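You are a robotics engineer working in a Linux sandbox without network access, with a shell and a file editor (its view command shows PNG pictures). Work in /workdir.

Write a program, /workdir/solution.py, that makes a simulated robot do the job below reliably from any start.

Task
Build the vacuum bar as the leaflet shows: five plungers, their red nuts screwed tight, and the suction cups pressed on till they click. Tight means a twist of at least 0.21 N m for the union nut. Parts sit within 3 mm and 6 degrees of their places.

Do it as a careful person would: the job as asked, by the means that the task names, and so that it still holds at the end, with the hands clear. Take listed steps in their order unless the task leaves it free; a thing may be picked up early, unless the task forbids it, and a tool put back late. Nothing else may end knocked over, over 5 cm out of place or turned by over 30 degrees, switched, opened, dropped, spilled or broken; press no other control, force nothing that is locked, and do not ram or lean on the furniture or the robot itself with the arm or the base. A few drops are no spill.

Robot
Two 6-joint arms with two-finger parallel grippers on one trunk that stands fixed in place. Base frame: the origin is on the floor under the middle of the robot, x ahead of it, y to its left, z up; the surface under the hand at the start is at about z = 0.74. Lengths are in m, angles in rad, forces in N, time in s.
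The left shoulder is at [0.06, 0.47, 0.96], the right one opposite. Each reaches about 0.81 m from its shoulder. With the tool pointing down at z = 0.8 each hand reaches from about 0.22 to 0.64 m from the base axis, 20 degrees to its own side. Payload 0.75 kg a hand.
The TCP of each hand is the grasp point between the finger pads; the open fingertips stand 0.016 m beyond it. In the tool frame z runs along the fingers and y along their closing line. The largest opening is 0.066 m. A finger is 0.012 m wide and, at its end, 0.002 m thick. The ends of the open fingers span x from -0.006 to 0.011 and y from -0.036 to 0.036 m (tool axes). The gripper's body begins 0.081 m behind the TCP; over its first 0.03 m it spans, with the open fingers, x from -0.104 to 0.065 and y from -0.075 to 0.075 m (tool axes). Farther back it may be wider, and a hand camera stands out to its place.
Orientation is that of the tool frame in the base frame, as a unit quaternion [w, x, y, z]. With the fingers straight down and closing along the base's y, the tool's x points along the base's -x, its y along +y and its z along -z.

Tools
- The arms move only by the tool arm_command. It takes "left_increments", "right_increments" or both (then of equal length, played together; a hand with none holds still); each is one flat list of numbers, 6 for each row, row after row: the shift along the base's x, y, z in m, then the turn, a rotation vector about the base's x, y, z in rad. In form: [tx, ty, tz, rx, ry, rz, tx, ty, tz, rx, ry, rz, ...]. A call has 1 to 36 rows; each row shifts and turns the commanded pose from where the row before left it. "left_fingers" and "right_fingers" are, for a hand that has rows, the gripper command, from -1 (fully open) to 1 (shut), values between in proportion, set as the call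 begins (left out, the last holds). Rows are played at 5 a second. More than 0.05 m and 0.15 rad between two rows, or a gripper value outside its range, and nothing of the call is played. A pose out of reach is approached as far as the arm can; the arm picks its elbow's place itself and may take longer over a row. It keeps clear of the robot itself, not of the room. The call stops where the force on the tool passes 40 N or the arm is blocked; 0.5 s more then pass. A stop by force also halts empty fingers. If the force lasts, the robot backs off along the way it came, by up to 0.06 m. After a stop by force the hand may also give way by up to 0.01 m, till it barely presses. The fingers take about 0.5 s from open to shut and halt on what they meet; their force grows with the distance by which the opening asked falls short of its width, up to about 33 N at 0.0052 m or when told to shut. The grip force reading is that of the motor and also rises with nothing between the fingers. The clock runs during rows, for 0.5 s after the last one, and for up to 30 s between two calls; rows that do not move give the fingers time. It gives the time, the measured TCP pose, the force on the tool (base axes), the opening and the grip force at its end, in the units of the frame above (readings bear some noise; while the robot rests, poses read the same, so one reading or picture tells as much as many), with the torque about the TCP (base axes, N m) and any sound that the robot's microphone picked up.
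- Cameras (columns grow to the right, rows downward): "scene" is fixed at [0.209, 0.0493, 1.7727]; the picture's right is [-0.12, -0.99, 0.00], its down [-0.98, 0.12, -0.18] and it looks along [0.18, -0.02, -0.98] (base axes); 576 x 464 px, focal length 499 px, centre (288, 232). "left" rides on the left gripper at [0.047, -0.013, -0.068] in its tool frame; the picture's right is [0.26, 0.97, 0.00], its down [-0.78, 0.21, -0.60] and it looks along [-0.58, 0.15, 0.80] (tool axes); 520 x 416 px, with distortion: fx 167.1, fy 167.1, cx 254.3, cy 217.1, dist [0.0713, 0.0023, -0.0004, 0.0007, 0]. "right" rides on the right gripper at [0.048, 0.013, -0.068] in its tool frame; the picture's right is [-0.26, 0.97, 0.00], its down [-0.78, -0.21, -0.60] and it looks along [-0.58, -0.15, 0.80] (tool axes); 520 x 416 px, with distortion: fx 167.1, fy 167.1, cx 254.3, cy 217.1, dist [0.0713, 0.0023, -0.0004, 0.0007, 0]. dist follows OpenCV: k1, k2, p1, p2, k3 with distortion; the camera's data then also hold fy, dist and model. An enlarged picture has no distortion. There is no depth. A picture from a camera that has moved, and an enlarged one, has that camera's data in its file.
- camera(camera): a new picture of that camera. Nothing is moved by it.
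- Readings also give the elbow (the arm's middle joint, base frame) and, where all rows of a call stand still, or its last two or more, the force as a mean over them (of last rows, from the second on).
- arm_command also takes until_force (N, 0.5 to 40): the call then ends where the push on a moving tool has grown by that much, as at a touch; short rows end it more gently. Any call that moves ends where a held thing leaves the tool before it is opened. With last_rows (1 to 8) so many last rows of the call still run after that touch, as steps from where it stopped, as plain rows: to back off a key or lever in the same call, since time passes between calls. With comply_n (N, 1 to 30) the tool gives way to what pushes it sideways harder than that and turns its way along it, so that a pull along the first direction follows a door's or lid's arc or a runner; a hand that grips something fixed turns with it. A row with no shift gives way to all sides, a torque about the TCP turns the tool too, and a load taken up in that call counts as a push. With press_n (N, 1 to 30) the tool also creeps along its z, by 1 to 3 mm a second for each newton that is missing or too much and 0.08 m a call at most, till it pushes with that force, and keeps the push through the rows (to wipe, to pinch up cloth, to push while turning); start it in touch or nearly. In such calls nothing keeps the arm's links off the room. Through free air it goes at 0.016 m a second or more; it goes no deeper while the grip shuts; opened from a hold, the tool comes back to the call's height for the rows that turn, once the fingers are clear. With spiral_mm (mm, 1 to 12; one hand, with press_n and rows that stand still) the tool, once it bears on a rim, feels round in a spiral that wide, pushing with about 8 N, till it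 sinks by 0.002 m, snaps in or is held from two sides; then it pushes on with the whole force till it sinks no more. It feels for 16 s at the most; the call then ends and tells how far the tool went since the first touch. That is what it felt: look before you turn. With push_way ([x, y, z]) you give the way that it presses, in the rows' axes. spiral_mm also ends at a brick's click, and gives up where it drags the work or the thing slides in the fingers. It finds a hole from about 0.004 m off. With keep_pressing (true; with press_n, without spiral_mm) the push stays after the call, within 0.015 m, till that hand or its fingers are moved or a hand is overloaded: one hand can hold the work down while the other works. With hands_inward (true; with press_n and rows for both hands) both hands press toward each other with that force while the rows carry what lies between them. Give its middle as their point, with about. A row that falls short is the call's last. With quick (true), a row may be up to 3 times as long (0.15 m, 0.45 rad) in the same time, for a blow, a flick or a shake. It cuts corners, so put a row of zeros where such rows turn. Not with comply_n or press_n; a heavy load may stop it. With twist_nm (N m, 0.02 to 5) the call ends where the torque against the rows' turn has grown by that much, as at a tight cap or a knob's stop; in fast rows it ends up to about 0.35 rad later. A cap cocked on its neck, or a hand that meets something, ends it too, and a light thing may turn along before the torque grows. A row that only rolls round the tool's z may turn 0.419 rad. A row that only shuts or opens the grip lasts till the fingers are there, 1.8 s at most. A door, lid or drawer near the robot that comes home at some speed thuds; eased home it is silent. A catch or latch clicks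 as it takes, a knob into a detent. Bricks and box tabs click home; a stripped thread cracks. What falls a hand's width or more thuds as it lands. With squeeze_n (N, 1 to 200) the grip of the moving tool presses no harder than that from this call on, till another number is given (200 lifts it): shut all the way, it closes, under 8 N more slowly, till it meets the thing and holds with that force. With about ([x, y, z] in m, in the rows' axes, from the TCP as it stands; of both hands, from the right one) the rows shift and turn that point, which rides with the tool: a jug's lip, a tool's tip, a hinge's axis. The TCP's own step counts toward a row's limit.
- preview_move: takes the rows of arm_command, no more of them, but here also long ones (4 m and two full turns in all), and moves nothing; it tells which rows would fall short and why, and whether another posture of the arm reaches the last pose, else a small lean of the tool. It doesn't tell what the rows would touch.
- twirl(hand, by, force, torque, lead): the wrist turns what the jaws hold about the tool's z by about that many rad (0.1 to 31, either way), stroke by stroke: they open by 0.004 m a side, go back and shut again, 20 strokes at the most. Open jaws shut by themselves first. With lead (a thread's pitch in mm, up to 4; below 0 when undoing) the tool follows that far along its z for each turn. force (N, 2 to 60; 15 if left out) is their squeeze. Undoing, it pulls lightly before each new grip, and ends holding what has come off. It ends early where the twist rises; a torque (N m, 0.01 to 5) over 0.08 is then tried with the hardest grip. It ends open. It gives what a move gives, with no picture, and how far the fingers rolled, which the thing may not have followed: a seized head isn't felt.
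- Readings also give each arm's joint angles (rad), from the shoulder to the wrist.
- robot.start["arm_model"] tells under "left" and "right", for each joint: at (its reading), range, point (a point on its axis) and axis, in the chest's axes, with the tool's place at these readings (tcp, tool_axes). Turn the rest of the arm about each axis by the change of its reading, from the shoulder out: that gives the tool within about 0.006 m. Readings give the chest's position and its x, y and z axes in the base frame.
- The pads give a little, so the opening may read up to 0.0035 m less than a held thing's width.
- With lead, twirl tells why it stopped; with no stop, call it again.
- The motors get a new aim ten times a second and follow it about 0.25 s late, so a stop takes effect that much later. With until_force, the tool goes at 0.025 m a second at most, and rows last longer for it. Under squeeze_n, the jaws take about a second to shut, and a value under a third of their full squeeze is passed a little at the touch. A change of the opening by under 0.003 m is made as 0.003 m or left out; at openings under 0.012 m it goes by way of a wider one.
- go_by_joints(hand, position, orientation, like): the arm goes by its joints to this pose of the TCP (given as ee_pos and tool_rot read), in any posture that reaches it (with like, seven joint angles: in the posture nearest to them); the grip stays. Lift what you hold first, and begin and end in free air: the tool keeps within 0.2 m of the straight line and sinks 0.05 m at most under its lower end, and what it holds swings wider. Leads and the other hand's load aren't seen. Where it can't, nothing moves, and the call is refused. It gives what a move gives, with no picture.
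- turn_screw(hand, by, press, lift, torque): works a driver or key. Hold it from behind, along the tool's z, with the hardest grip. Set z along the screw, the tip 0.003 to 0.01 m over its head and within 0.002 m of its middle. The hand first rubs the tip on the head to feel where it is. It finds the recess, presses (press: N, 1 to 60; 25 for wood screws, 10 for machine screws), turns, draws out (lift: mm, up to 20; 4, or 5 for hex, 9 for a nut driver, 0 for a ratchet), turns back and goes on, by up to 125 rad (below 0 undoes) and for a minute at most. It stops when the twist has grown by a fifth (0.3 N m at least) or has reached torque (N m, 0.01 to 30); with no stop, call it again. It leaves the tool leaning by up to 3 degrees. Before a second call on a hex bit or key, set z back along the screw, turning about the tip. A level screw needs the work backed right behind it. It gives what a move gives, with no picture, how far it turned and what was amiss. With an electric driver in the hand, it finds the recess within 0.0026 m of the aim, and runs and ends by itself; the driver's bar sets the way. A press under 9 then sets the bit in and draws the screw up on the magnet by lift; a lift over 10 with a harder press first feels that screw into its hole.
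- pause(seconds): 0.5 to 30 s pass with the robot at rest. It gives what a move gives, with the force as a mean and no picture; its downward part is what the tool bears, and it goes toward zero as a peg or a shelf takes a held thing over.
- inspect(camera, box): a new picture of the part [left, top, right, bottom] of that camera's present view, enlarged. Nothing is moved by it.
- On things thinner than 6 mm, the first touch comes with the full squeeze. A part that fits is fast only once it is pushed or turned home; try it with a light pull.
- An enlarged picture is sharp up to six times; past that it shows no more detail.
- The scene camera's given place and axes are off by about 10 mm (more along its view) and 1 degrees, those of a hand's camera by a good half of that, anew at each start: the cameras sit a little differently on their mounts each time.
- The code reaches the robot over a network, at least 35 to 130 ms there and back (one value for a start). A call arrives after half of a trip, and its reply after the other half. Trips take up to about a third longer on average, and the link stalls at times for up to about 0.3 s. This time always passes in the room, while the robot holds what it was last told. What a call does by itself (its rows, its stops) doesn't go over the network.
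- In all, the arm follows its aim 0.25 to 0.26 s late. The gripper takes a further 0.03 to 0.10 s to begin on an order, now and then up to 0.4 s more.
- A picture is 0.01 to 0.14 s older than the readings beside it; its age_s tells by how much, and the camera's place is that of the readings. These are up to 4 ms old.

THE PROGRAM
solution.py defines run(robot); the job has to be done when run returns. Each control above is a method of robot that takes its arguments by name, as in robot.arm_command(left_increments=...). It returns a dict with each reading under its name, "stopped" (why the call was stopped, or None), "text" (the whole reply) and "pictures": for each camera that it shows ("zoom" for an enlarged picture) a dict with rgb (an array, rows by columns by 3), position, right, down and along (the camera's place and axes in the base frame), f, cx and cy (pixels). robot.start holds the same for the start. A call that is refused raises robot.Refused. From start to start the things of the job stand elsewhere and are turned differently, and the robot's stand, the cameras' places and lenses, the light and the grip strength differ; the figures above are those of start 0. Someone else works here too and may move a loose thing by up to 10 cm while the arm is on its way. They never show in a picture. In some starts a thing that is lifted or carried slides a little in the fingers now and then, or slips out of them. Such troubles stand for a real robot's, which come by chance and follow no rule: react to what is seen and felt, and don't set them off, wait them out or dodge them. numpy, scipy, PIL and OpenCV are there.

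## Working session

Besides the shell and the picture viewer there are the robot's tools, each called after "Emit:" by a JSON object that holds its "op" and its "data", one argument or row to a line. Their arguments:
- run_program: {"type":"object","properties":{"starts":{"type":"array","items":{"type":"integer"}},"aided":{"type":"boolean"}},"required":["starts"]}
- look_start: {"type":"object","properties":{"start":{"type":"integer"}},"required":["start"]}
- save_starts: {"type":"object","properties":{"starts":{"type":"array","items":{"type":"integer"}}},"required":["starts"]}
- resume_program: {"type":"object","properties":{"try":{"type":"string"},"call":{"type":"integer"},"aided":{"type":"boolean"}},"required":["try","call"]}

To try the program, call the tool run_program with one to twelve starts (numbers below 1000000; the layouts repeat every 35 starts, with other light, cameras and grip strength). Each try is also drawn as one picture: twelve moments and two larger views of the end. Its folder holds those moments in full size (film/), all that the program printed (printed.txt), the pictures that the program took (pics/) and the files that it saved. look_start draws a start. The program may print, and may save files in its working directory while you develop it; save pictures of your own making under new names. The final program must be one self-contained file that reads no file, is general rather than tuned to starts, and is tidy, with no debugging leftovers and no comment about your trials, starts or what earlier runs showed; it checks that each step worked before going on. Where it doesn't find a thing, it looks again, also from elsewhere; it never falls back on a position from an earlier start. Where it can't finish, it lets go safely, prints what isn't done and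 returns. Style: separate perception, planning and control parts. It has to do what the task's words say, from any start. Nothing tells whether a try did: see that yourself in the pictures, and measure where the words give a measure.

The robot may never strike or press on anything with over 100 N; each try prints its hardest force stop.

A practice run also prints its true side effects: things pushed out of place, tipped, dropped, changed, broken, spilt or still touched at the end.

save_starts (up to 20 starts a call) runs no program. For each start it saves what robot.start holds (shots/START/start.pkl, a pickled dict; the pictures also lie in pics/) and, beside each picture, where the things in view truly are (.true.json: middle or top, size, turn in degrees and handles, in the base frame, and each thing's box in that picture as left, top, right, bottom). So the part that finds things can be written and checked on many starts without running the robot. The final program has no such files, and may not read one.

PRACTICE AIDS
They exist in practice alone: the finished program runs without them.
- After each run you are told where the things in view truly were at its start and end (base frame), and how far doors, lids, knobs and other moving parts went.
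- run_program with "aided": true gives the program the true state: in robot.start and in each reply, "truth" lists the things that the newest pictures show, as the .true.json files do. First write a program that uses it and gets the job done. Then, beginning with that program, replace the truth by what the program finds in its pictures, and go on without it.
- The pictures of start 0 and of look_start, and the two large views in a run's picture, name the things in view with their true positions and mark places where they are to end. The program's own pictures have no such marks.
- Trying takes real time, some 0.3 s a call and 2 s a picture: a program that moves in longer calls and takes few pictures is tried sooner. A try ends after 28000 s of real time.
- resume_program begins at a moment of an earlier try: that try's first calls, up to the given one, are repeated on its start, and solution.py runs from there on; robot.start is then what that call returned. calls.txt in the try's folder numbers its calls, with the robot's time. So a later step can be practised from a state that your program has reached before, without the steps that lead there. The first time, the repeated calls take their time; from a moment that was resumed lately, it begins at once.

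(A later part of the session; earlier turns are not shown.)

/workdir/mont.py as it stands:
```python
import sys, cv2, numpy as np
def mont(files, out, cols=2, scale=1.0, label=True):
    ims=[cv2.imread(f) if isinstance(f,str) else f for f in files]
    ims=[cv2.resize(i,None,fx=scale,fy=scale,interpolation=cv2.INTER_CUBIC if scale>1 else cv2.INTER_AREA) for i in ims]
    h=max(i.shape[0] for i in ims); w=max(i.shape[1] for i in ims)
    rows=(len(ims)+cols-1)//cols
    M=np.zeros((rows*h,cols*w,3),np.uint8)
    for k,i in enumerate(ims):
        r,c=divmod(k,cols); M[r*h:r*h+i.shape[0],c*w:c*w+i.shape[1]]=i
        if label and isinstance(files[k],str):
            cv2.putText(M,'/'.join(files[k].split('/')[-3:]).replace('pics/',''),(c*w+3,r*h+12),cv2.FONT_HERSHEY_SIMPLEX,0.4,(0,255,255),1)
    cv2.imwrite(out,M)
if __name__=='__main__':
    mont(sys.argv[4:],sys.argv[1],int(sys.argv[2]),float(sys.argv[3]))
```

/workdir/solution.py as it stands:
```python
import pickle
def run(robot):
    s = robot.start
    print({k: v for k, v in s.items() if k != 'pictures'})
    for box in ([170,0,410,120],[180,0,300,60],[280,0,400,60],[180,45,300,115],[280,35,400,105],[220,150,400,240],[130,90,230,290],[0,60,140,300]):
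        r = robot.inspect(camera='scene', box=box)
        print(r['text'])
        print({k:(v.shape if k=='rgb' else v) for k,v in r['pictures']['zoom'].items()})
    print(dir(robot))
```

View /workdir/tmp/a.png

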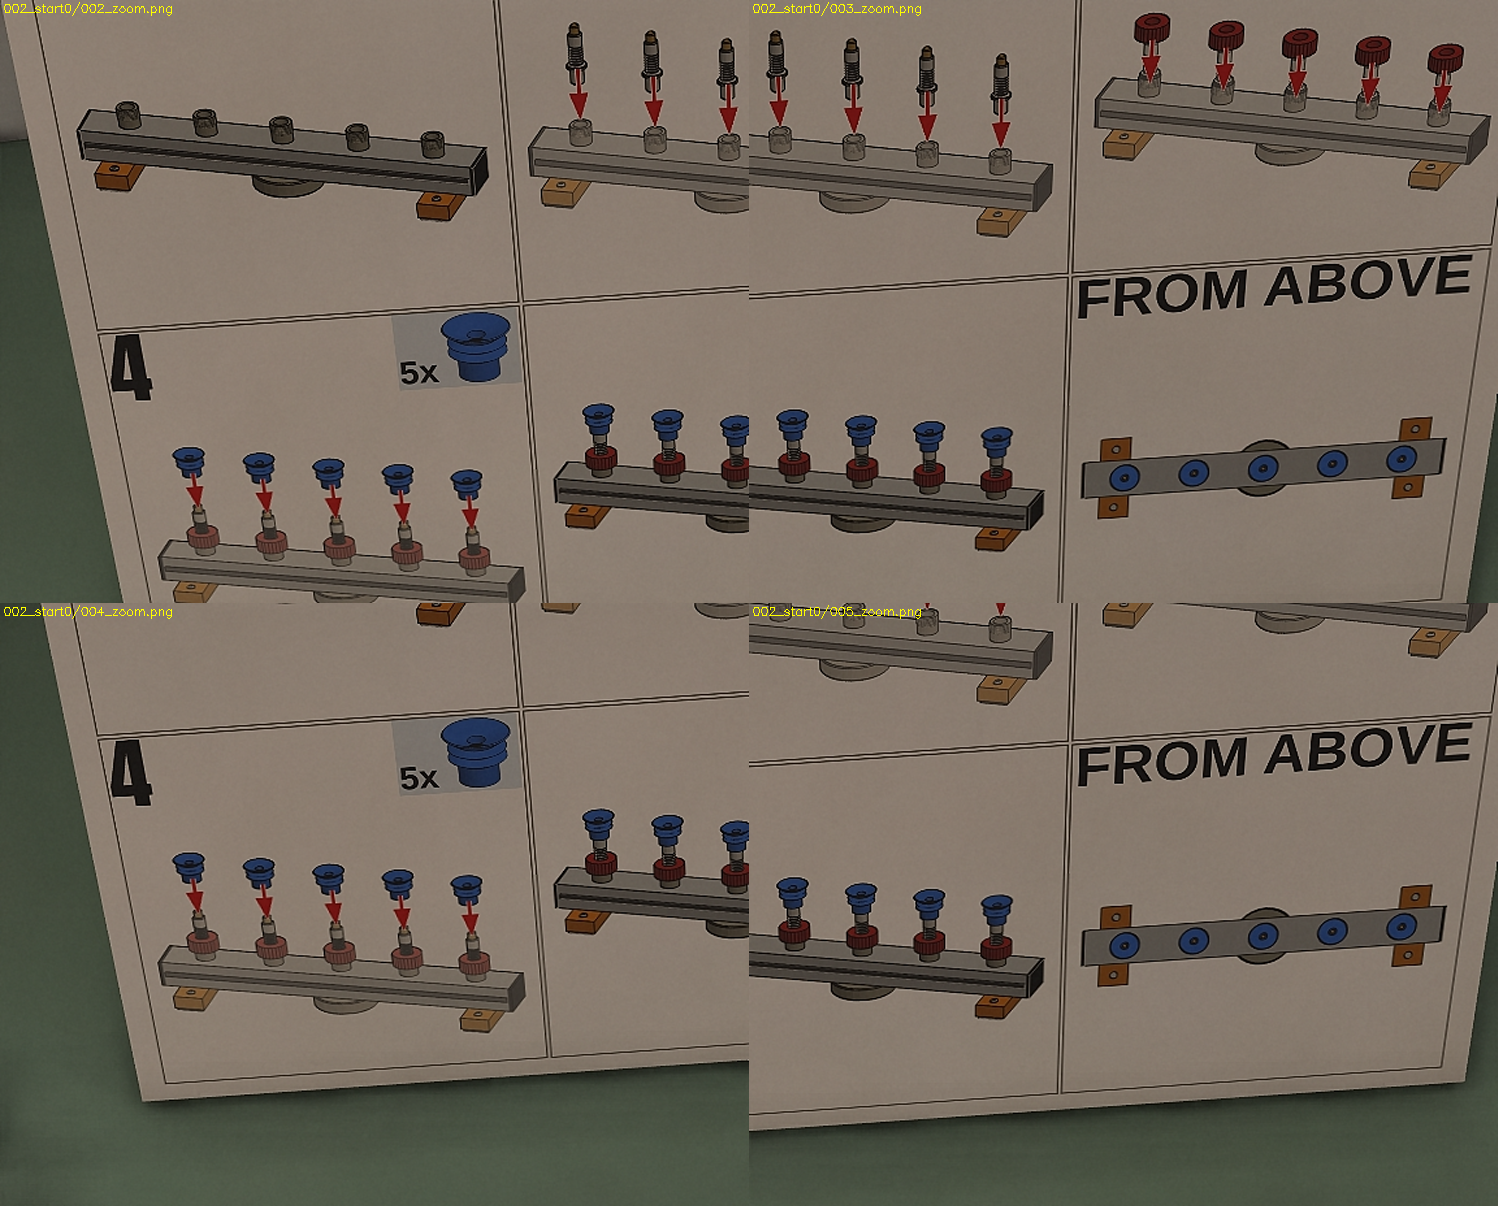

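View /workdir/tmp/b.png

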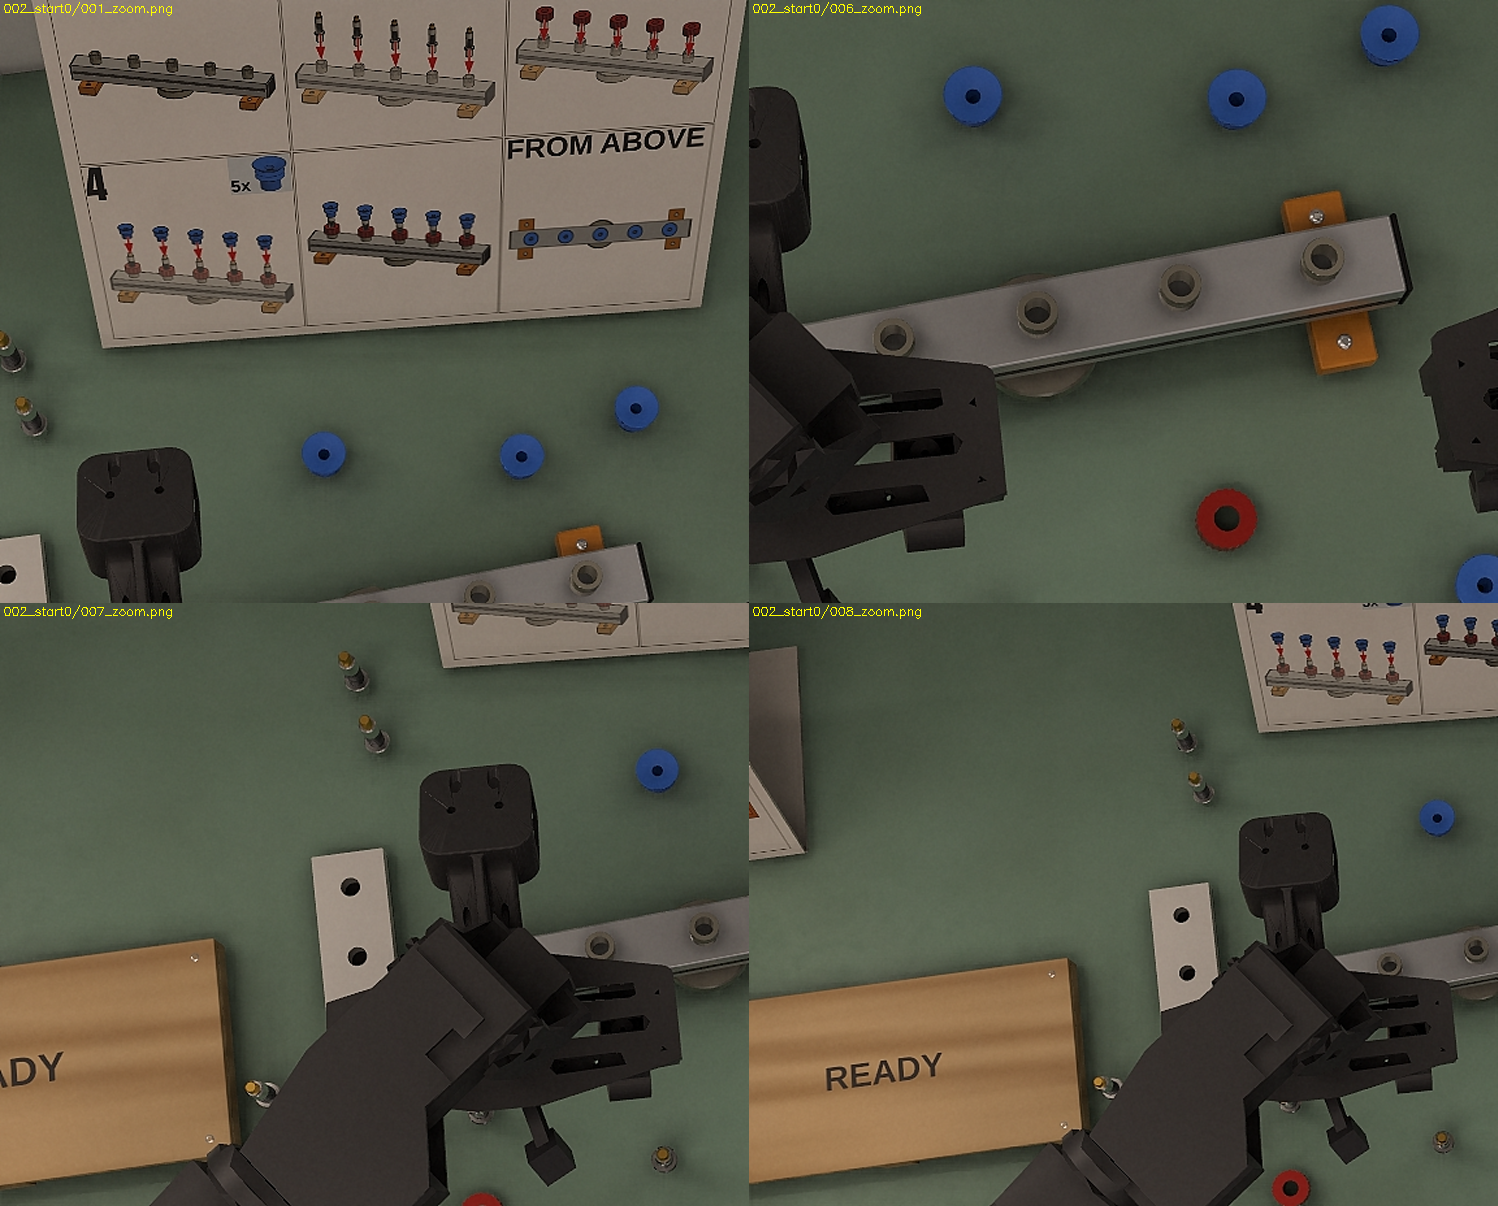

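```bash
cd /workdir; ls shots/1/pics; python3 mont.py tmp/a.png 3 1.0 shots/{1,2,3,4,5,6,7,8,9}/pics/000_scene.png;  python3 mont.py tmp/b.png 3 1.0 shots/{10,11,12,13,14,15,16,17,18}/pics/000_scene.png
python3 - <<'EOF'
import json,pickle,numpy as np
for s in range(20):
    st=pickle.load(open(f'shots/{s}/start.pkl','rb'))
    T={}
    for c in ['scene','left','right']:
        for t in json.load(open(f'shots/{s}/pics/000_{c}.true.json'))['things']:
            T[(t['name'],tuple(t['centre']))]=t
    print(s, 'cam',st['pictures']['scene']['position'], st['pictures']['scene']['f'], 'chest',st['chest position'], st['chest axes'][0], st['left_ee_pos'], st['right_ee_pos'])
    for n in ['vacuum bar','spring plunger','union nut','suction cup']:
        print('   ',n,[ (t['centre'][:2] if n!='vacuum bar' else (t['centre'],t['yaw'],t['size'])) for k,t in T.items() if k[0]==n], set(t['tilt'] for k,t in T.items() if k[0]==n), set(tuple(t['size']) for k,t in T.items() if k[0]==n), set(tuple(t['foot_top_z']) for k,t in T.items() if k[0]==n))
    o=set(k[0] for k in T)-set(['vacuum bar','spring plunger','union nut','suction cup'])
    if o: print(o)
EOF
```

```text
000_left.json
000_left.png
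000_left.true.json
000_right.json
000_right.png
000_right.true.json
000_scene.json
000_scene.png
000_scene.true.json
0 cam [0.209  0.0493 1.7727] 499.4 chest [0.0001, -0.0001, 0.96] [1.0, 0.0004, 0.0] [0.3305, 0.1245, 1.041] [0.312, -0.1654, 1.0498]
    vacuum bar [([0.444, 0.015, 0.773], -87.0, [0.366, 0.09, 0.066])] {0} {(0.366, 0.09, 0.066)} {(0.74, 0.806)}
    spring plunger [[0.3, 0.062], [0.621, 0.224], [0.38, 0.322], [0.669, 0.234], [0.349, 0.181]] {0} {(0.018, 0.018, 0.058)} {(0.74, 0.798)}
    union nut [[0.28, 0.189], [0.371, -0.33], [0.34, -0.065], [0.314, -0.236], [0.276, -0.333]] {0} {(0.03, 0.029, 0.014)} {(0.74, 0.754)}
    suction cup [[0.535, -0.317], [0.289, -0.184], [0.574, -0.185], [0.571, 0.03], [0.551, -0.102]] {0} {(0.03, 0.03, 0.025)} {(0.74, 0.765)}
1 cam [ 0.0403 -0.2816  2.0598] 637.4 chest [0.0, 0.0, 0.96] [1.0, 0.0, 0.0] [0.3258, 0.1367, 0.996] [0.3123, -0.165, 1.0558]
    vacuum bar [([0.438, -0.072, 0.773], -90.0, [0.366, 0.09, 0.066])] {0} {(0.366, 0.09, 0.066)} {(0.74, 0.806)}
    spring plunger [[0.362, 0.074], [0.496, 0.149], [0.358, 0.267], [0.435, 0.144], [0.263, 0.126]] {0} {(0.018, 0.018, 0.058)} {(0.74, 0.798)}
    union nut [[0.525, 0.081], [0.331, -0.063], [0.474, -0.365], [0.546, -0.18], [0.414, -0.338]] {0} {(0.03, 0.029, 0.014)} {(0.74, 0.754)}
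    suction cup [[0.562, -0.093], [0.344, -0.346], [0.338, -0.132], [0.271, -0.218], [0.539, 0.002]] {0} {(0.03, 0.03, 0.025)} {(0.74, 0.765)}
2 cam [ 0.1684 -0.1108  1.8094] 542.0 chest [0.0, -0.0, 0.9599] [1.0, 0.0, 0.0] [0.3439, 0.0769, 1.0175] [0.447, -0.3599, 1.0006]
    vacuum bar [([0.515, -0.079, 0.773], -84.0, [0.366, 0.09, 0.066])] {0} {(0.366, 0.09, 0.066)} {(0.74, 0.806)}
    spring plunger [[0.419, 0.011], [0.424, -0.028], [0.327, 0.128], [0.602, 0.208], [0.473, 0.265]] {0} {(0.018, 0.018, 0.058)} {(0.74, 0.798)}
    union nut [[0.416, 0.275], [0.332, -0.25], [0.27, -0.138], [0.277, 0.032], [0.653, -0.327]] {0} {(0.03, 0.029, 0.014)} {(0.74, 0.754)}
    suction cup [[0.366, -0.344], [0.507, -0.401], [0.271, -0.331], [0.353, -0.115], [0.303, -0.414]] {0} {(0.03, 0.03, 0.025)} {(0.74, 0.765)}
3 cam [0.1026 0.8704 1.4039] 580.3 chest [-0.0, -0.0001, 0.96] [1.0, 0.0, 0.0] [0.345, 0.2354, 1.0773] [0.3421, -0.0832, 0.9716]
    vacuum bar [([0.548, 0.151, 0.773], 104.0, [0.366, 0.09, 0.066])] {0} {(0.366, 0.09, 0.066)} {(0.74, 0.806)}
    spring plunger [[0.413, 0.305], [0.451, 0.532], [0.358, 0.225], [0.62, 0.492], [0.413, 0.368]] {96, 0} {(0.018, 0.018, 0.058)} {(0.734, 0.761), (0.74, 0.798)}
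    union nut [[0.407, 0.178], [0.415, 0.112], [0.307, -0.051], [0.303, 0.084], [0.306, 0.16]] {0} {(0.03, 0.029, 0.014)} {(0.74, 0.754)}
    suction cup [[0.537, -0.145], [0.465, -0.124], [0.393, -0.129], [0.41, -0.03], [0.31, -0.127]] {0} {(0.03, 0.03, 0.025)} {(0.74, 0.765)}
4 cam [-0.0583 -0.0816  2.0443] 637.4 chest [-0.0, 0.0, 0.9598] [1.0, 0.0, 0.0] [0.324, 0.1399, 1.0572] [0.2647, -0.1148, 1.0654]
    vacuum bar [([0.488, -0.022, 0.773], -90.0, [0.366, 0.09, 0.066])] {0} {(0.366, 0.09, 0.066)} {(0.74, 0.806)}
    spring plunger [[0.406, -0.003], [0.304, 0.105], [0.318, 0.033], [0.351, -0.075], [0.608, 0.107]] {0} {(0.018, 0.018, 0.058)} {(0.74, 0.798)}
    union nut [[0.329, 0.328], [0.618, 0.028], [0.595, -0.108], [0.386, 0.123], [0.37, -0.129]] {0} {(0.03, 0.029, 0.014)} {(0.74, 0.754)}
    suction cup [[0.601, -0.16], [0.309, -0.255], [0.551, -0.244], [0.305, -0.193], [0.465, -0.321]] {0} {(0.03, 0.03, 0.025)} {(0.74, 0.765)}
5 cam [ 0.2517 -0.0206  1.7554] 614.2 chest [0.0002, 0.0001, 0.96] [1.0, 0.0, 0.0] [0.3481, 0.2316, 1.083] [0.3443, -0.0756, 1.0026]
    vacuum bar [([0.499, 0.082, 0.773], -91.0, [0.366, 0.09, 0.066])] {0} {(0.366, 0.09, 0.066)} {(0.74, 0.806)}
    spring plunger [[0.324, 0.203], [0.644, 0.182], [0.54, 0.401], [0.675, 0.247], [0.581, -0.03]] {0} {(0.018, 0.018, 0.058)} {(0.74, 0.798)}
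    union nut [[0.637, 0.122], [0.412, 0.097], [0.433, -0.161], [0.404, 0.219], [0.638, -0.071]] {0} {(0.03, 0.029, 0.014)} {(0.74, 0.754)}
    suction cup [[0.313, 0.031], [0.564, -0.172], [0.628, -0.141], [0.545, -0.243], [0.599, -0.232]] {0} {(0.03, 0.03, 0.025)} {(0.74, 0.765)}
6 cam [-0.0414 -0.1137  2.0847] 603.2 chest [-0.0001, 0.0, 0.9599] [1.0, 0.0004, 0.0] [0.3127, 0.1647, 1.1026] [0.3931, -0.1379, 0.9723]
    vacuum bar [([0.428, 0.081, 0.773], 92.0, [0.366, 0.09, 0.066])] {0} {(0.366, 0.09, 0.066)} {(0.74, 0.806)}
    spring plunger [[0.681, 0.303], [0.604, 0.414], [0.629, 0.356], [0.572, 0.08], [0.261, 0.288]] {0} {(0.018, 0.018, 0.058)} {(0.74, 0.798)}
    union nut [[0.246, 0.34], [0.555, 0.18], [0.519, -0.081], [0.303, -0.02], [0.322, 0.149]] {0} {(0.03, 0.029, 0.014)} {(0.74, 0.754)}
    suction cup [[0.374, -0.218], [0.324, -0.276], [0.535, -0.193], [0.435, -0.193], [0.5, -0.255]] {0} {(0.03, 0.03, 0.025)} {(0.74, 0.765)}
7 cam [0.1969 0.0104 1.7814] 633.2 chest [0.0001, -0.0002, 0.9601] [1.0, 0.0, 0.0] [0.3512, 0.2263, 1.015] [0.3432, -0.0752, 0.9708]
    vacuum bar [([0.418, 0.117, 0.773], -85.0, [0.366, 0.09, 0.066])] {0} {(0.366, 0.09, 0.066)} {(0.74, 0.806)}
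    spring plunger [[0.306, 0.049], [0.585, 0.241], [0.546, 0.205], [0.571, 0.117], [0.565, 0.43]] {0} {(0.018, 0.018, 0.058)} {(0.74, 0.798)}
    union nut [[0.253, 0.202], [0.279, 0.131], [0.275, -0.009], [0.521, 0.138], [0.257, -0.218]] {0} {(0.03, 0.029, 0.014)} {(0.74, 0.754)}
    suction cup [[0.339, -0.203], [0.437, -0.175], [0.534, 0.045], [0.495, -0.144], [0.614, -0.223]] {0} {(0.03, 0.03, 0.025)} {(0.74, 0.765)}
8 cam [0.326  0.6539 1.5091] 584.7 chest [-0.0001, 0.0, 0.96] [1.0, 0.0, 0.0] [0.3201, 0.1492, 1.0527] [0.3352, -0.108, 1.025]
    vacuum bar [([0.484, 0.019, 0.773], -89.0, [0.366, 0.09, 0.066])] {0} {(0.366, 0.09, 0.066)} {(0.74, 0.806)}
    spring plunger [[0.282, 0.315], [0.62, 0.37], [0.54, 0.364], [0.585, 0.217], [0.325, 0.086]] {0} {(0.018, 0.018, 0.058)} {(0.74, 0.798)}
    union nut [[0.339, 0.017], [0.366, -0.13], [0.435, -0.202], [0.362, -0.196], [0.398, 0.055]] {0} {(0.03, 0.029, 0.014)} {(0.74, 0.754)}
    suction cup [[0.445, -0.252], [0.599, -0.05], [0.601, -0.152], [0.387, -0.024], [0.576, 0.08]] {0} {(0.03, 0.03, 0.025)} {(0.74, 0.765)}
9 cam [ 0.1432 -0.2886  2.0443] 637.4 chest [-0.0, 0.0, 0.9601] [1.0, 0.0, 0.0] [0.3676, 0.2742, 1.0709] [0.3504, -0.0304, 0.971]
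    vacuum bar [([0.529, 0.101, 0.773], 103.0, [0.366, 0.09, 0.066])] {0} {(0.366, 0.09, 0.066)} {(0.74, 0.806)}
    spring plunger [[0.624, 0.384], [0.36, -0.036], [0.383, 0.452], [0.393, 0.285], [0.53, 0.413]] {0} {(0.018, 0.018, 0.058)} {(0.74, 0.798)}
    union nut [[0.384, 0.238], [0.327, 0.431], [0.31, 0.26], [0.332, 0.159], [0.499, -0.152]] {0} {(0.03, 0.029, 0.014)} {(0.74, 0.754)}
    suction cup [[0.572, -0.155], [0.308, 0.025], [0.336, -0.129], [0.323, -0.219], [0.521, -0.223]] {0} {(0.03, 0.03, 0.025)} {(0.74, 0.765)}
10 cam [ 0.2151 -0.6551  1.4341] 582.0 chest [0.0001, 0.0, 0.9601] [1.0, 0.0, 0.0] [0.338, 0.1014, 1.0272] [0.3306, -0.1238, 1.0544]
    vacuum bar [([0.483, 0.084, 0.773], -89.0, [0.366, 0.09, 0.066])] {0} {(0.366, 0.09, 0.066)} {(0.74, 0.806)}
    spring plunger [[0.306, 0.089], [0.367, 0.426], [0.316, 0.01], [0.712, 0.421], [0.379, 0.259]] {0} {(0.018, 0.018, 0.058)} {(0.74, 0.798)}
    union nut [[0.58, 0.059], [0.604, 0.267], [0.52, -0.158], [0.596, -0.093], [0.324, -0.043]] {0} {(0.03, 0.029, 0.014)} {(0.74, 0.754)}
    suction cup [[0.354, -0.238], [0.391, -0.038], [0.592, -0.034], [0.468, -0.14], [0.652, -0.197]] {0} {(0.03, 0.03, 0.025)} {(0.74, 0.765)}
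11 cam [0.2582 0.108  1.8017] 487.5 chest [0.0, 0.0001, 0.9599] [1.0, 0.0, 0.0] [0.3275, 0.132, 1.0511] [0.4088, -0.1924, 0.9728]
    vacuum bar [([0.467, 0.058, 0.773], 87.0, [0.366, 0.09, 0.066])] {0} {(0.366, 0.09, 0.066)} {(0.74, 0.806)}
    spring plunger [[0.377, 0.226], [0.606, 0.219], [0.292, 0.064], [0.692, 0.243], [0.661, 0.343]] {0} {(0.018, 0.018, 0.058)} {(0.74, 0.798)}
    union nut [[0.622, 0.117], [0.609, -0.041], [0.366, 0.161], [0.596, -0.128], [0.584, 0.047]] {0} {(0.03, 0.029, 0.014)} {(0.74, 0.754)}
    suction cup [[0.287, -0.267], [0.326, -0.176], [0.535, -0.263], [0.317, -0.003], [0.454, -0.263]] {0} {(0.03, 0.03, 0.025)} {(0.74, 0.765)}
12 cam [ 0.1154 -0.3251  2.0864] 637.4 chest [-0.0001, 0.0, 0.9601] [1.0, 0.0, 0.0] [0.2702, 0.1013, 1.0572] [0.3738, -0.2472, 1.0141]
    vacuum bar [([0.487, -0.02, 0.773], 88.0, [0.366, 0.09, 0.066])] {0} {(0.366, 0.09, 0.066)} {(0.74, 0.806)}
    spring plunger [[0.394, -0.091], [0.324, 0.143], [0.661, 0.139], [0.599, 0.26], [0.297, 0.217]] {0} {(0.018, 0.018, 0.058)} {(0.74, 0.798)}
    union nut [[0.363, -0.207], [0.514, -0.242], [0.389, 0.022], [0.338, -0.07], [0.577, -0.134]] {0} {(0.03, 0.029, 0.014)} {(0.74, 0.754)}
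    suction cup [[0.584, -0.334], [0.491, -0.316], [0.439, -0.246], [0.297, -0.276], [0.577, 0.014]] {0} {(0.03, 0.03, 0.025)} {(0.74, 0.765)}
13 cam [0.0047 1.3773 1.9352] 637.4 chest [0.0001, -0.0, 0.9602] [1.0, 0.0, 0.0] [0.3713, 0.2459, 1.0738] [0.3377, -0.0991, 1.0299]
    vacuum bar [([0.515, 0.118, 0.773], -90.0, [0.366, 0.09, 0.066])] {0} {(0.366, 0.09, 0.066)} {(0.74, 0.806)}
    spring plunger [[0.501, 0.342], [0.331, 0.169], [0.423, 0.315], [0.344, 0.47], [0.412, 0.465]] {0} {(0.018, 0.018, 0.058)} {(0.74, 0.798)}
    union nut [[0.386, 0.175], [0.352, 0.269], [0.605, 0.208], [0.506, -0.11], [0.656, -0.124]] {0} {(0.03, 0.029, 0.014)} {(0.74, 0.754)}
    suction cup [[0.436, 0.176], [0.696, -0.194], [0.614, 0.113], [0.33, -0.024], [0.404, -0.089]] {0} {(0.03, 0.03, 0.025)} {(0.74, 0.765)}
14 cam [0.2307 0.184  1.8125] 569.0 chest [-0.0001, -0.0, 0.96] [1.0, 0.0004, 0.0] [0.3653, 0.2918, 1.0295] [0.3513, -0.0233, 0.9706]
    vacuum bar [([0.5, 0.229, 0.773], -89.0, [0.366, 0.09, 0.066])] {0} {(0.366, 0.09, 0.066)} {(0.74, 0.806)}
    spring plunger [[0.352, 0.353], [0.58, 0.258], [0.624, 0.228], [0.638, 0.457], [0.624, 0.565]] {0} {(0.018, 0.018, 0.058)} {(0.74, 0.798)}
    union nut [[0.353, 0.231], [0.344, 0.564], [0.412, 0.271], [0.361, 0.15], [0.352, -0.077]] {0} {(0.03, 0.029, 0.014)} {(0.74, 0.754)}
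    suction cup [[0.578, -0.163], [0.509, -0.056], [0.62, 0.04], [0.441, -0.054], [0.3, -0.003]] {0} {(0.03, 0.03, 0.025)} {(0.74, 0.765)}
15 cam [-0.0262 -0.2643  2.1053] 637.4 chest [0.0001, -0.0001, 0.9601] [1.0, 0.0004, 0.0] [0.281, 0.0664, 1.0484] [0.307, -0.1741, 1.0992]
    vacuum bar [([0.463, 0.019, 0.773], -90.0, [0.366, 0.09, 0.066])] {0} {(0.366, 0.09, 0.066)} {(0.74, 0.806)}
    spring plunger [[0.324, 0.167], [0.549, 0.09], [0.374, 0.006], [0.302, 0.26], [0.664, 0.159]] {0} {(0.018, 0.018, 0.058)} {(0.74, 0.798)}
    union nut [[0.315, 0.006], [0.579, -0.209], [0.366, -0.222], [0.37, 0.123], [0.554, 0.021]] {0} {(0.03, 0.029, 0.014)} {(0.74, 0.754)}
    suction cup [[0.499, -0.298], [0.303, -0.114], [0.416, -0.306], [0.637, -0.187], [0.691, -0.315]] {0} {(0.03, 0.03, 0.025)} {(0.74, 0.765)}
16 cam [ 0.1847 -0.1692  1.777 ] 521.9 chest [-0.0001, 0.0, 0.9598] [1.0, 0.0, 0.0] [0.2643, 0.1177, 1.0688] [0.334, -0.1095, 0.9946]
    vacuum bar [([0.485, 0.037, 0.773], -91.0, [0.366, 0.09, 0.066])] {0} {(0.366, 0.09, 0.066)} {(0.74, 0.806)}
    spring plunger [[0.671, 0.283], [0.601, 0.157], [0.292, 0.312], [0.307, 0.156], [0.57, 0.08]] {0} {(0.018, 0.018, 0.058)} {(0.74, 0.798)}
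    union nut [[0.352, -0.036], [0.389, 0.186], [0.595, 0.029], [0.37, 0.099], [0.288, 0.098]] {0} {(0.03, 0.029, 0.014)} {(0.74, 0.754)}
    suction cup [[0.644, -0.252], [0.502, -0.197], [0.351, 0.023], [0.581, -0.157], [0.363, -0.225]] {0} {(0.03, 0.03, 0.025)} {(0.74, 0.765)}
17 cam [-0.0523 -0.1456  2.0905] 637.4 chest [-0.0, -0.0, 0.96] [1.0, 0.0, 0.0] [0.3419, 0.0858, 0.9974] [0.3612, -0.208, 0.9986]
    vacuum bar [([0.438, -0.072, 0.773], -90.0, [0.366, 0.09, 0.066])] {0} {(0.366, 0.09, 0.066)} {(0.74, 0.806)}
    spring plunger [[0.282, -0.032], [0.57, -0.05], [0.309, 0.272], [0.418, 0.143], [0.619, 0.076]] {0} {(0.018, 0.018, 0.058)} {(0.74, 0.798)}
    union nut [[0.257, -0.235], [0.245, -0.128], [0.335, 0.103], [0.601, -0.169], [0.585, -0.352]] {0} {(0.03, 0.029, 0.014)} {(0.74, 0.754)}
    suction cup [[0.386, -0.349], [0.343, -0.099], [0.518, -0.013], [0.532, -0.256], [0.358, -0.154]] {0} {(0.03, 0.03, 0.025)} {(0.74, 0.765)}
18 cam [ 0.0918 -0.1636  1.7286] 458.3 chest [0.0002, -0.0, 0.9599] [1.0, 0.0, 0.0] [0.2723, 0.0973, 1.0682] [0.3285, -0.1284, 1.0336]
    vacuum bar [([0.44, 0.01, 0.773], -90.0, [0.366, 0.09, 0.066])] {0} {(0.366, 0.09, 0.066)} {(0.74, 0.806)}
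    spring plunger [[0.333, 0.181], [0.312, 0.134], [0.332, 0.364], [0.595, 0.228], [0.556, 0.159]] {0} {(0.018, 0.018, 0.058)} {(0.74, 0.798)}
    union nut [[0.343, 0.072], [0.34, 0.236], [0.541, 0.018], [0.35, -0.136], [0.543, 0.098]] {0} {(0.03, 0.029, 0.014)} {(0.74, 0.754)}
    suction cup [[0.35, 0.01], [0.299, -0.2], [0.568, -0.093], [0.475, -0.281], [0.271, -0.273]] {0} {(0.03, 0.03, 0.025)} {(0.74, 0.765)}
19 cam [ 0.2746 -0.0478  1.803 ] 483.9 chest [-0.0, 0.0002, 0.9598] [1.0, 0.0, 0.0] [0.3455, 0.3144, 1.1016] [0.2848, -0.0455, 1.0489]
    vacuum bar [([0.542, 0.133, 0.773], -97.0, [0.366, 0.09, 0.066])] {0} {(0.366, 0.09, 0.066)} {(0.74, 0.806)}
    spring plunger [[0.352, 0.084], [0.293, 0.25], [0.335, 0.479], [0.38, 0.328], [0.648, 0.296]] {0} {(0.018, 0.018, 0.058)} {(0.74, 0.798)}
    union nut [[0.281, 0.117], [0.325, 0.298], [0.407, 0.145], [0.428, 0.271], [0.364, -0.072]] {0} {(0.03, 0.029, 0.014)} {(0.74, 0.754)}
    suction cup [[0.407, -0.17], [0.327, 0.032], [0.31, -0.086], [0.317, -0.215], [0.55, -0.111]] {0} {(0.03, 0.03, 0.025)} {(0.74, 0.765)}
```

View /workdir/tmp/a.png

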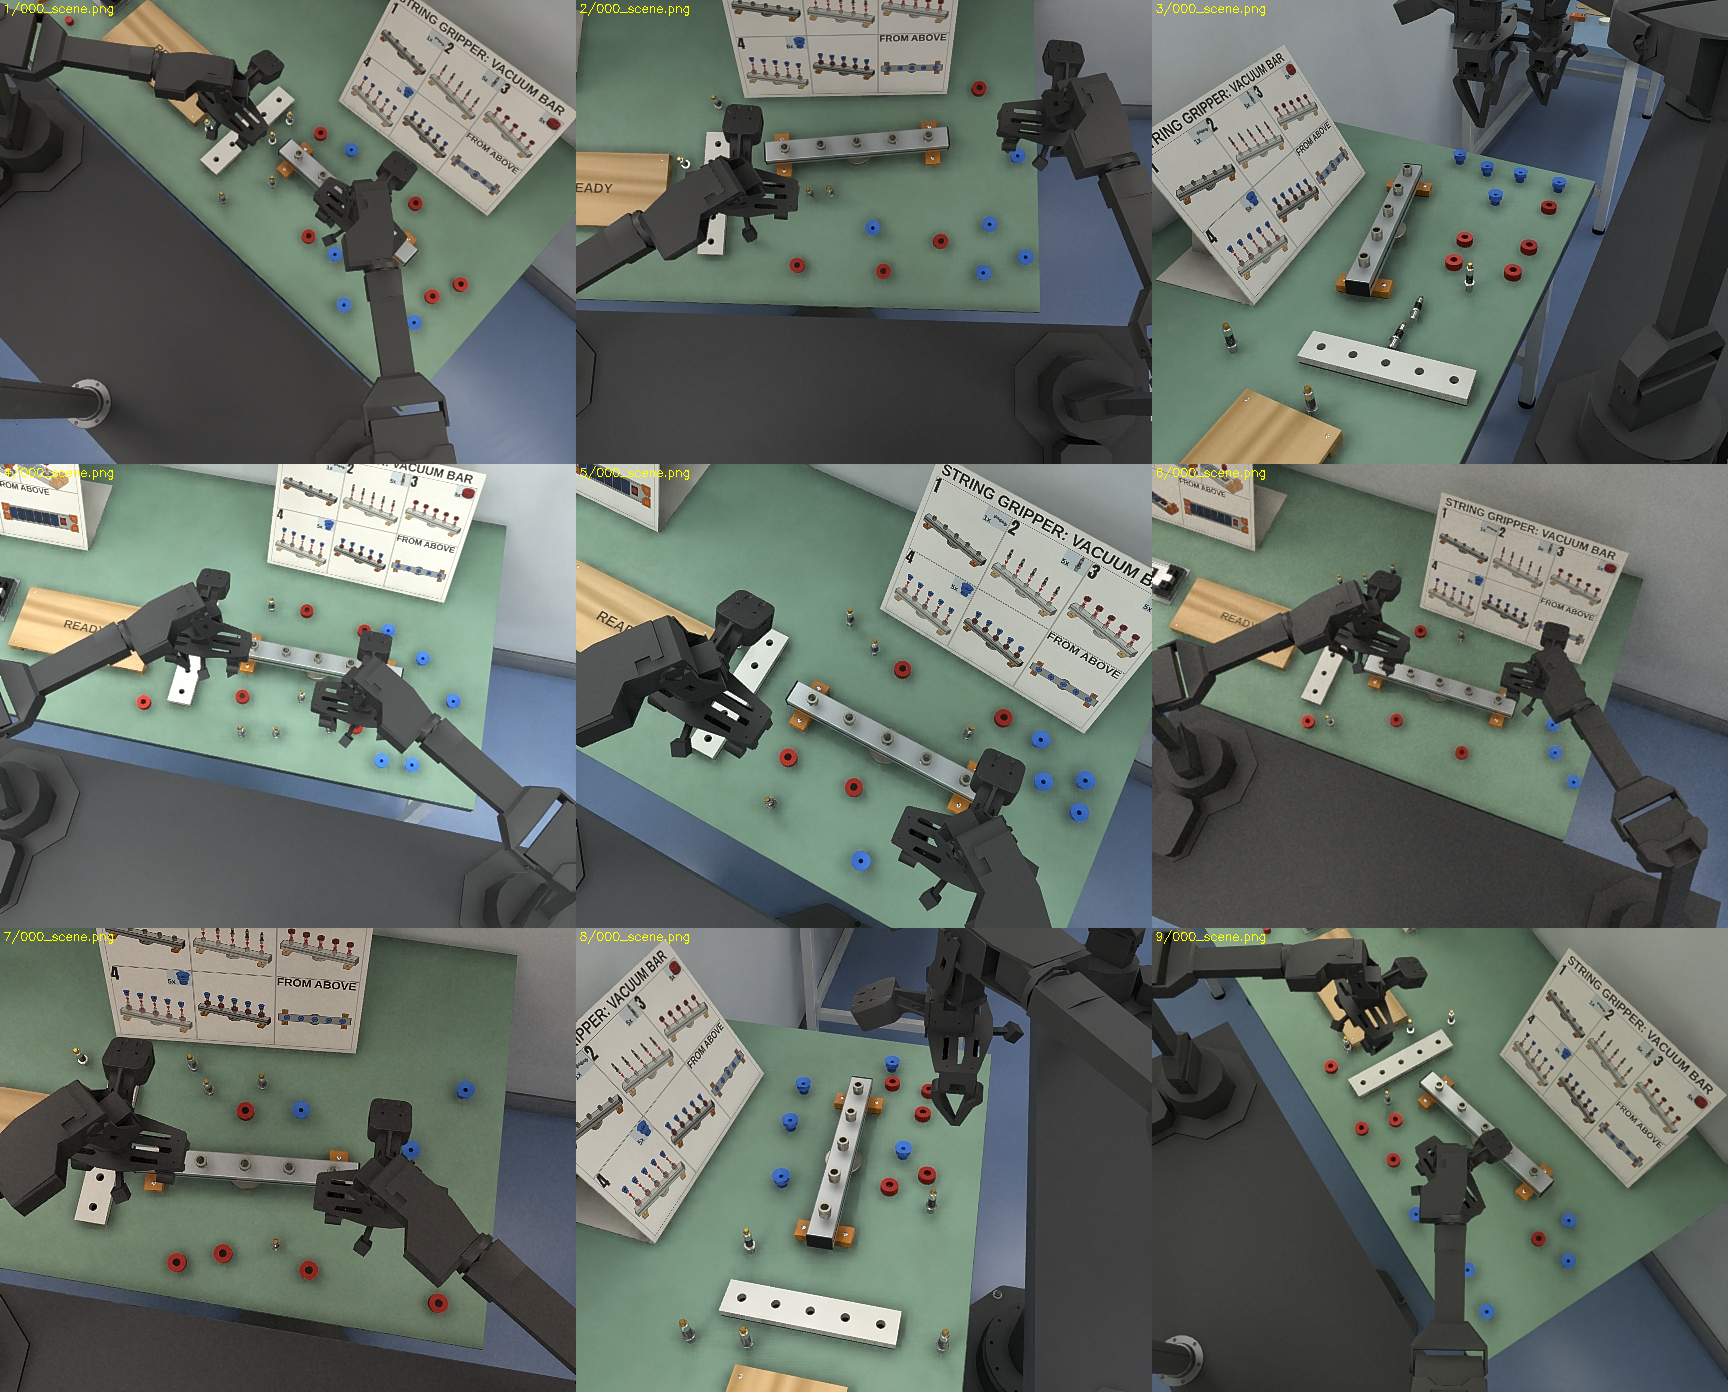

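View /workdir/tmp/b.png

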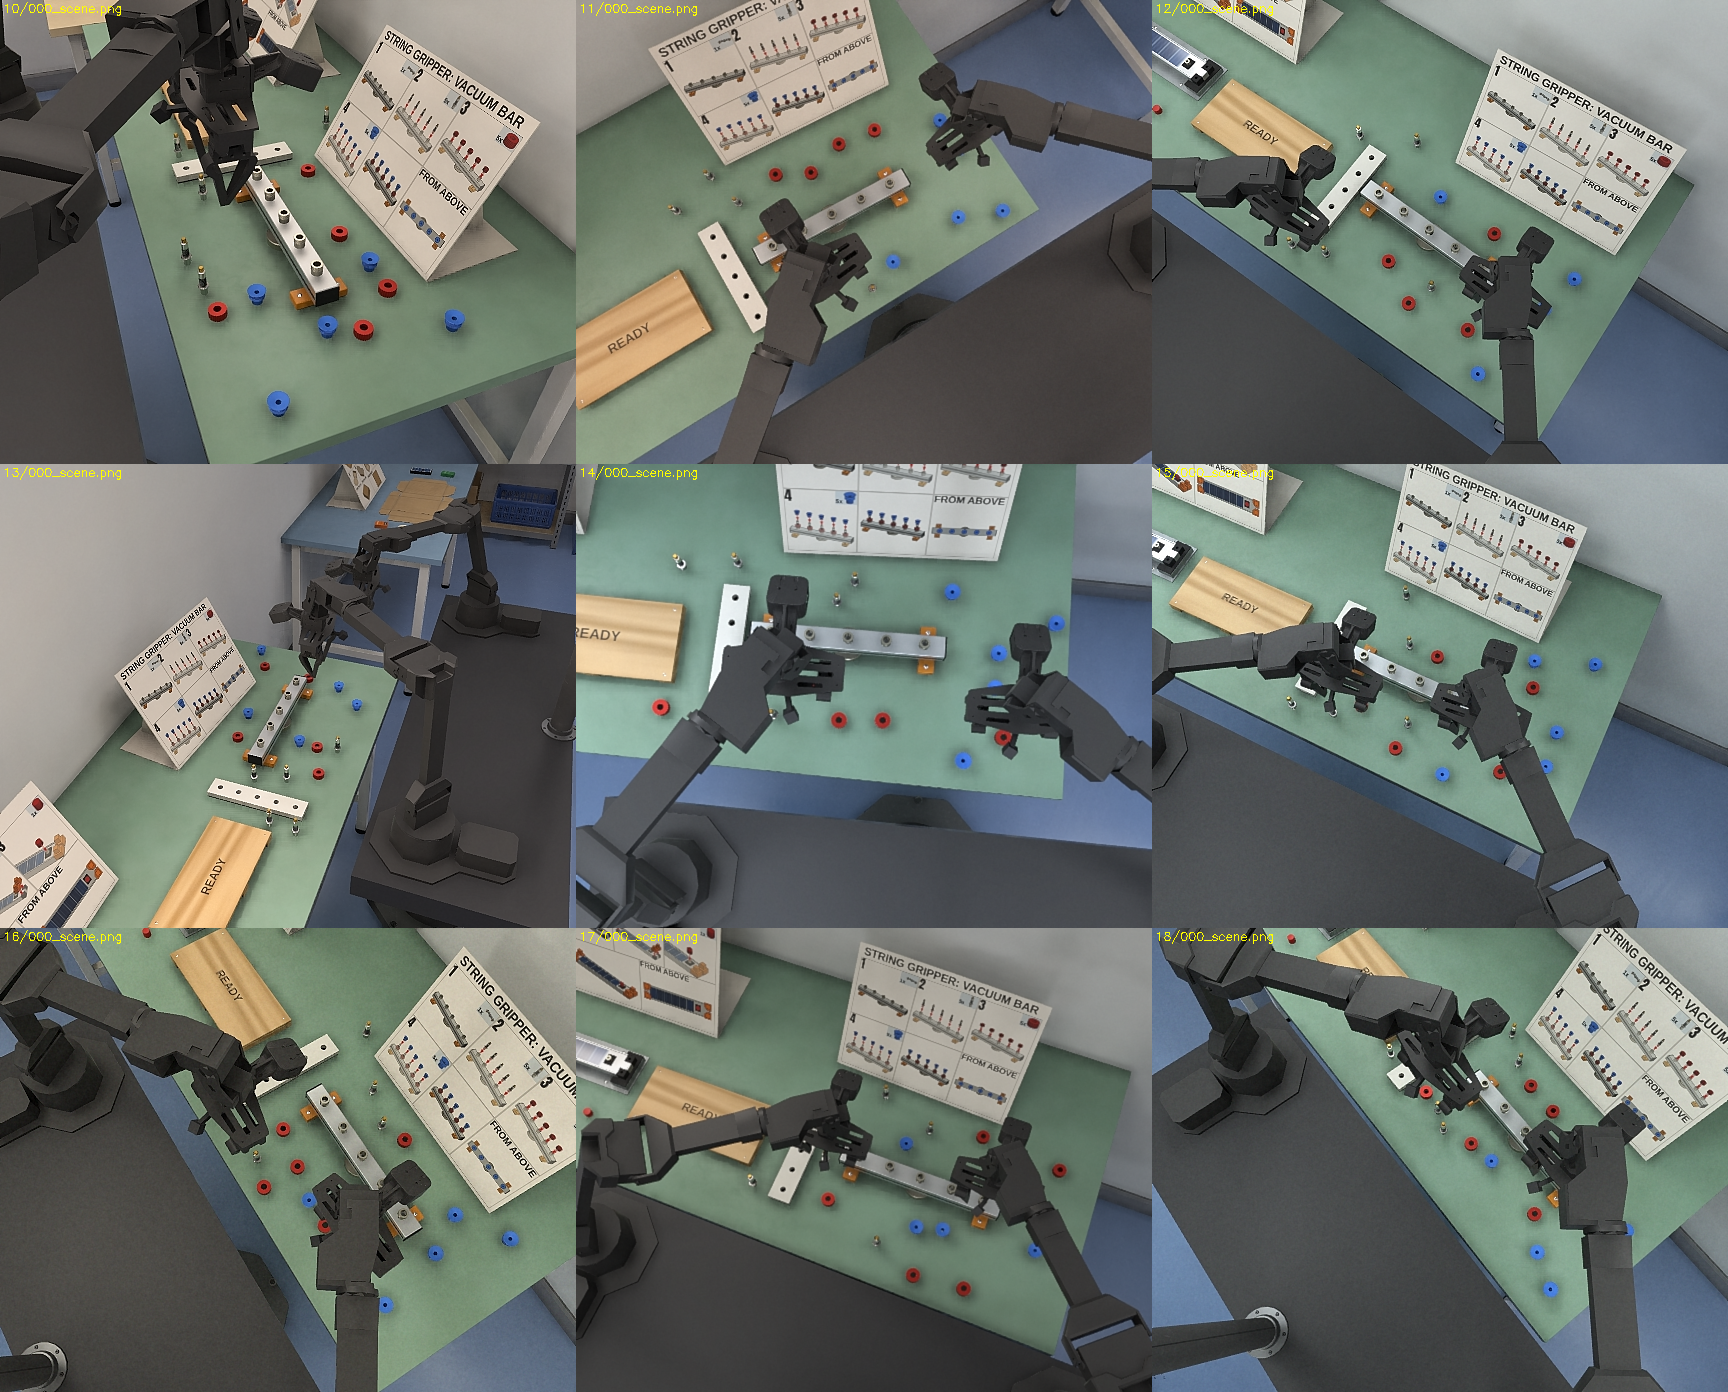

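```bash
cd /workdir
cat > explib.py <<'EOF'
import numpy as np, pickle, time
from scipy.spatial.transform import Rotation as Rot
def quat2R(q): return Rot.from_quat([q[1],q[2],q[3],q[0]]).as_matrix()
DOWN=np.array([[-1,0,0],[0,1,0],[0,0,-1.]])
def Rz(a): return Rot.from_rotvec([0,0,a]).as_matrix()
class X:
    def __init__(s,robot):
        s.r=robot; s.last=robot.start; s.log=[('start',{},robot.start)]
        s.cmd={h:[np.array(s.last[h+'_ee_pos']),quat2R(s.last[h+'_tool_rot'])] for h in ('left','right')}
    def call(s,name,**kw):
        t0=time.time()
        r=getattr(s.r,name)(**kw)
        s.log.append((name,kw,r))
        if 'left_ee_pos' in r: s.last=r
        s.dt=time.time()-t0
        return r
    def pos(s,h): return np.array(s.last[h+'_ee_pos'])
    def R(s,h): return quat2R(s.last[h+'_tool_rot'])
    def show(s,h,tag=''):
        r=s.last
        e=s.pos(h)-s.cmd[h][0]; er=Rot.from_matrix(s.R(h)@s.cmd[h][1].T).as_rotvec(degrees=True)
        print(f"[{len(s.log)-1}] {tag} t={r['t']} pos={r[h+'_ee_pos']} err_mm={np.round(e*1000,1)} err_deg={np.round(er,1)} F={r[h+'_contact_force']} T={r[h+'_wrist_torque']} gap={r[h+'_finger_gap']} gf={r[h+'_finger_force']} stop={r['stopped']} real={s.dt:.1f} pics={list(r.get('pictures',{}))}")
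    def move(s,h,p=None,R=None,step=0.04,grip=None,still=0,tag='',**kw):
        p0,R0=s.cmd[h]
        p=p0 if p is None else np.array(p,float); R=R0 if R is None else R
        d=p-p0; w=Rot.from_matrix(R@R0.T).as_rotvec()
        n=int(max(1,np.ceil(np.linalg.norm(d)/step-1e-9),np.ceil(np.linalg.norm(w)/0.14)))
        rows=[np.r_[d,w]/n]*n+[np.zeros(6)]*still
        a={h+'_increments':[float(v) for r in rows for v in r]}
        if grip is not None: a[h+'_fingers']=grip
        r=s.call('arm_command',**a,**kw)
        s.cmd[h]=[p,R]
        s.show(h,tag)
        return r
    def save(s): pickle.dump(s.log,open('log.pkl','wb'))
EOF
cat > e1.py <<'EOF'
def run(robot):
    x=X(robot)
    h='left'
    r=x.move(h,[0.30,0.062,0.95],DOWN,grip=-1); print(r['text']); print(r.keys())
    r=x.move(h,tag='zero')
    r=x.move(h,tag='zero',still=3)
    r=x.move(h,[0.30,0.062,0.86])
    r=x.move(h,tag='zero')
    r=x.call('camera',camera='left'); print(r['text'],r.keys(),x.dt)
    r=x.call('inspect',camera='left',box=[170,100,340,236]); print(r['text'],x.dt)
    r=x.move(h,[0.30,0.062,0.82])
    r=x.call('inspect',camera='left',box=[170,130,340,266])
    for i in range(6): x.move(h,x.cmd[h][0]+[0.001,0,0],tag='+1x')
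    for i in range(6): x.move(h,x.cmd[h][0]+[-0.001,0,0],tag='-1x')
    for i in range(6): x.move(h,x.cmd[h][0]+[0,0.001,0],tag='+1y')
    for i in range(6): x.move(h,x.cmd[h][0]+[0,-0.001,0],tag='-1y')
    r=x.move(h,[0.30,0.062,0.87])
    r=x.move(h,[0.444,0.085,0.87])
    r=x.call('inspect',camera='left',box=[170,100,340,236])
    r=x.move(h,[0.444,0.085,0.84],grip=1,still=3)
    r=x.call('inspect',camera='left',box=[170,130,340,266])
    r=x.call('camera',camera='scene')
    x.save()
EOF
cat explib.py e1.py > solution.py
```

```text
(no output)
```

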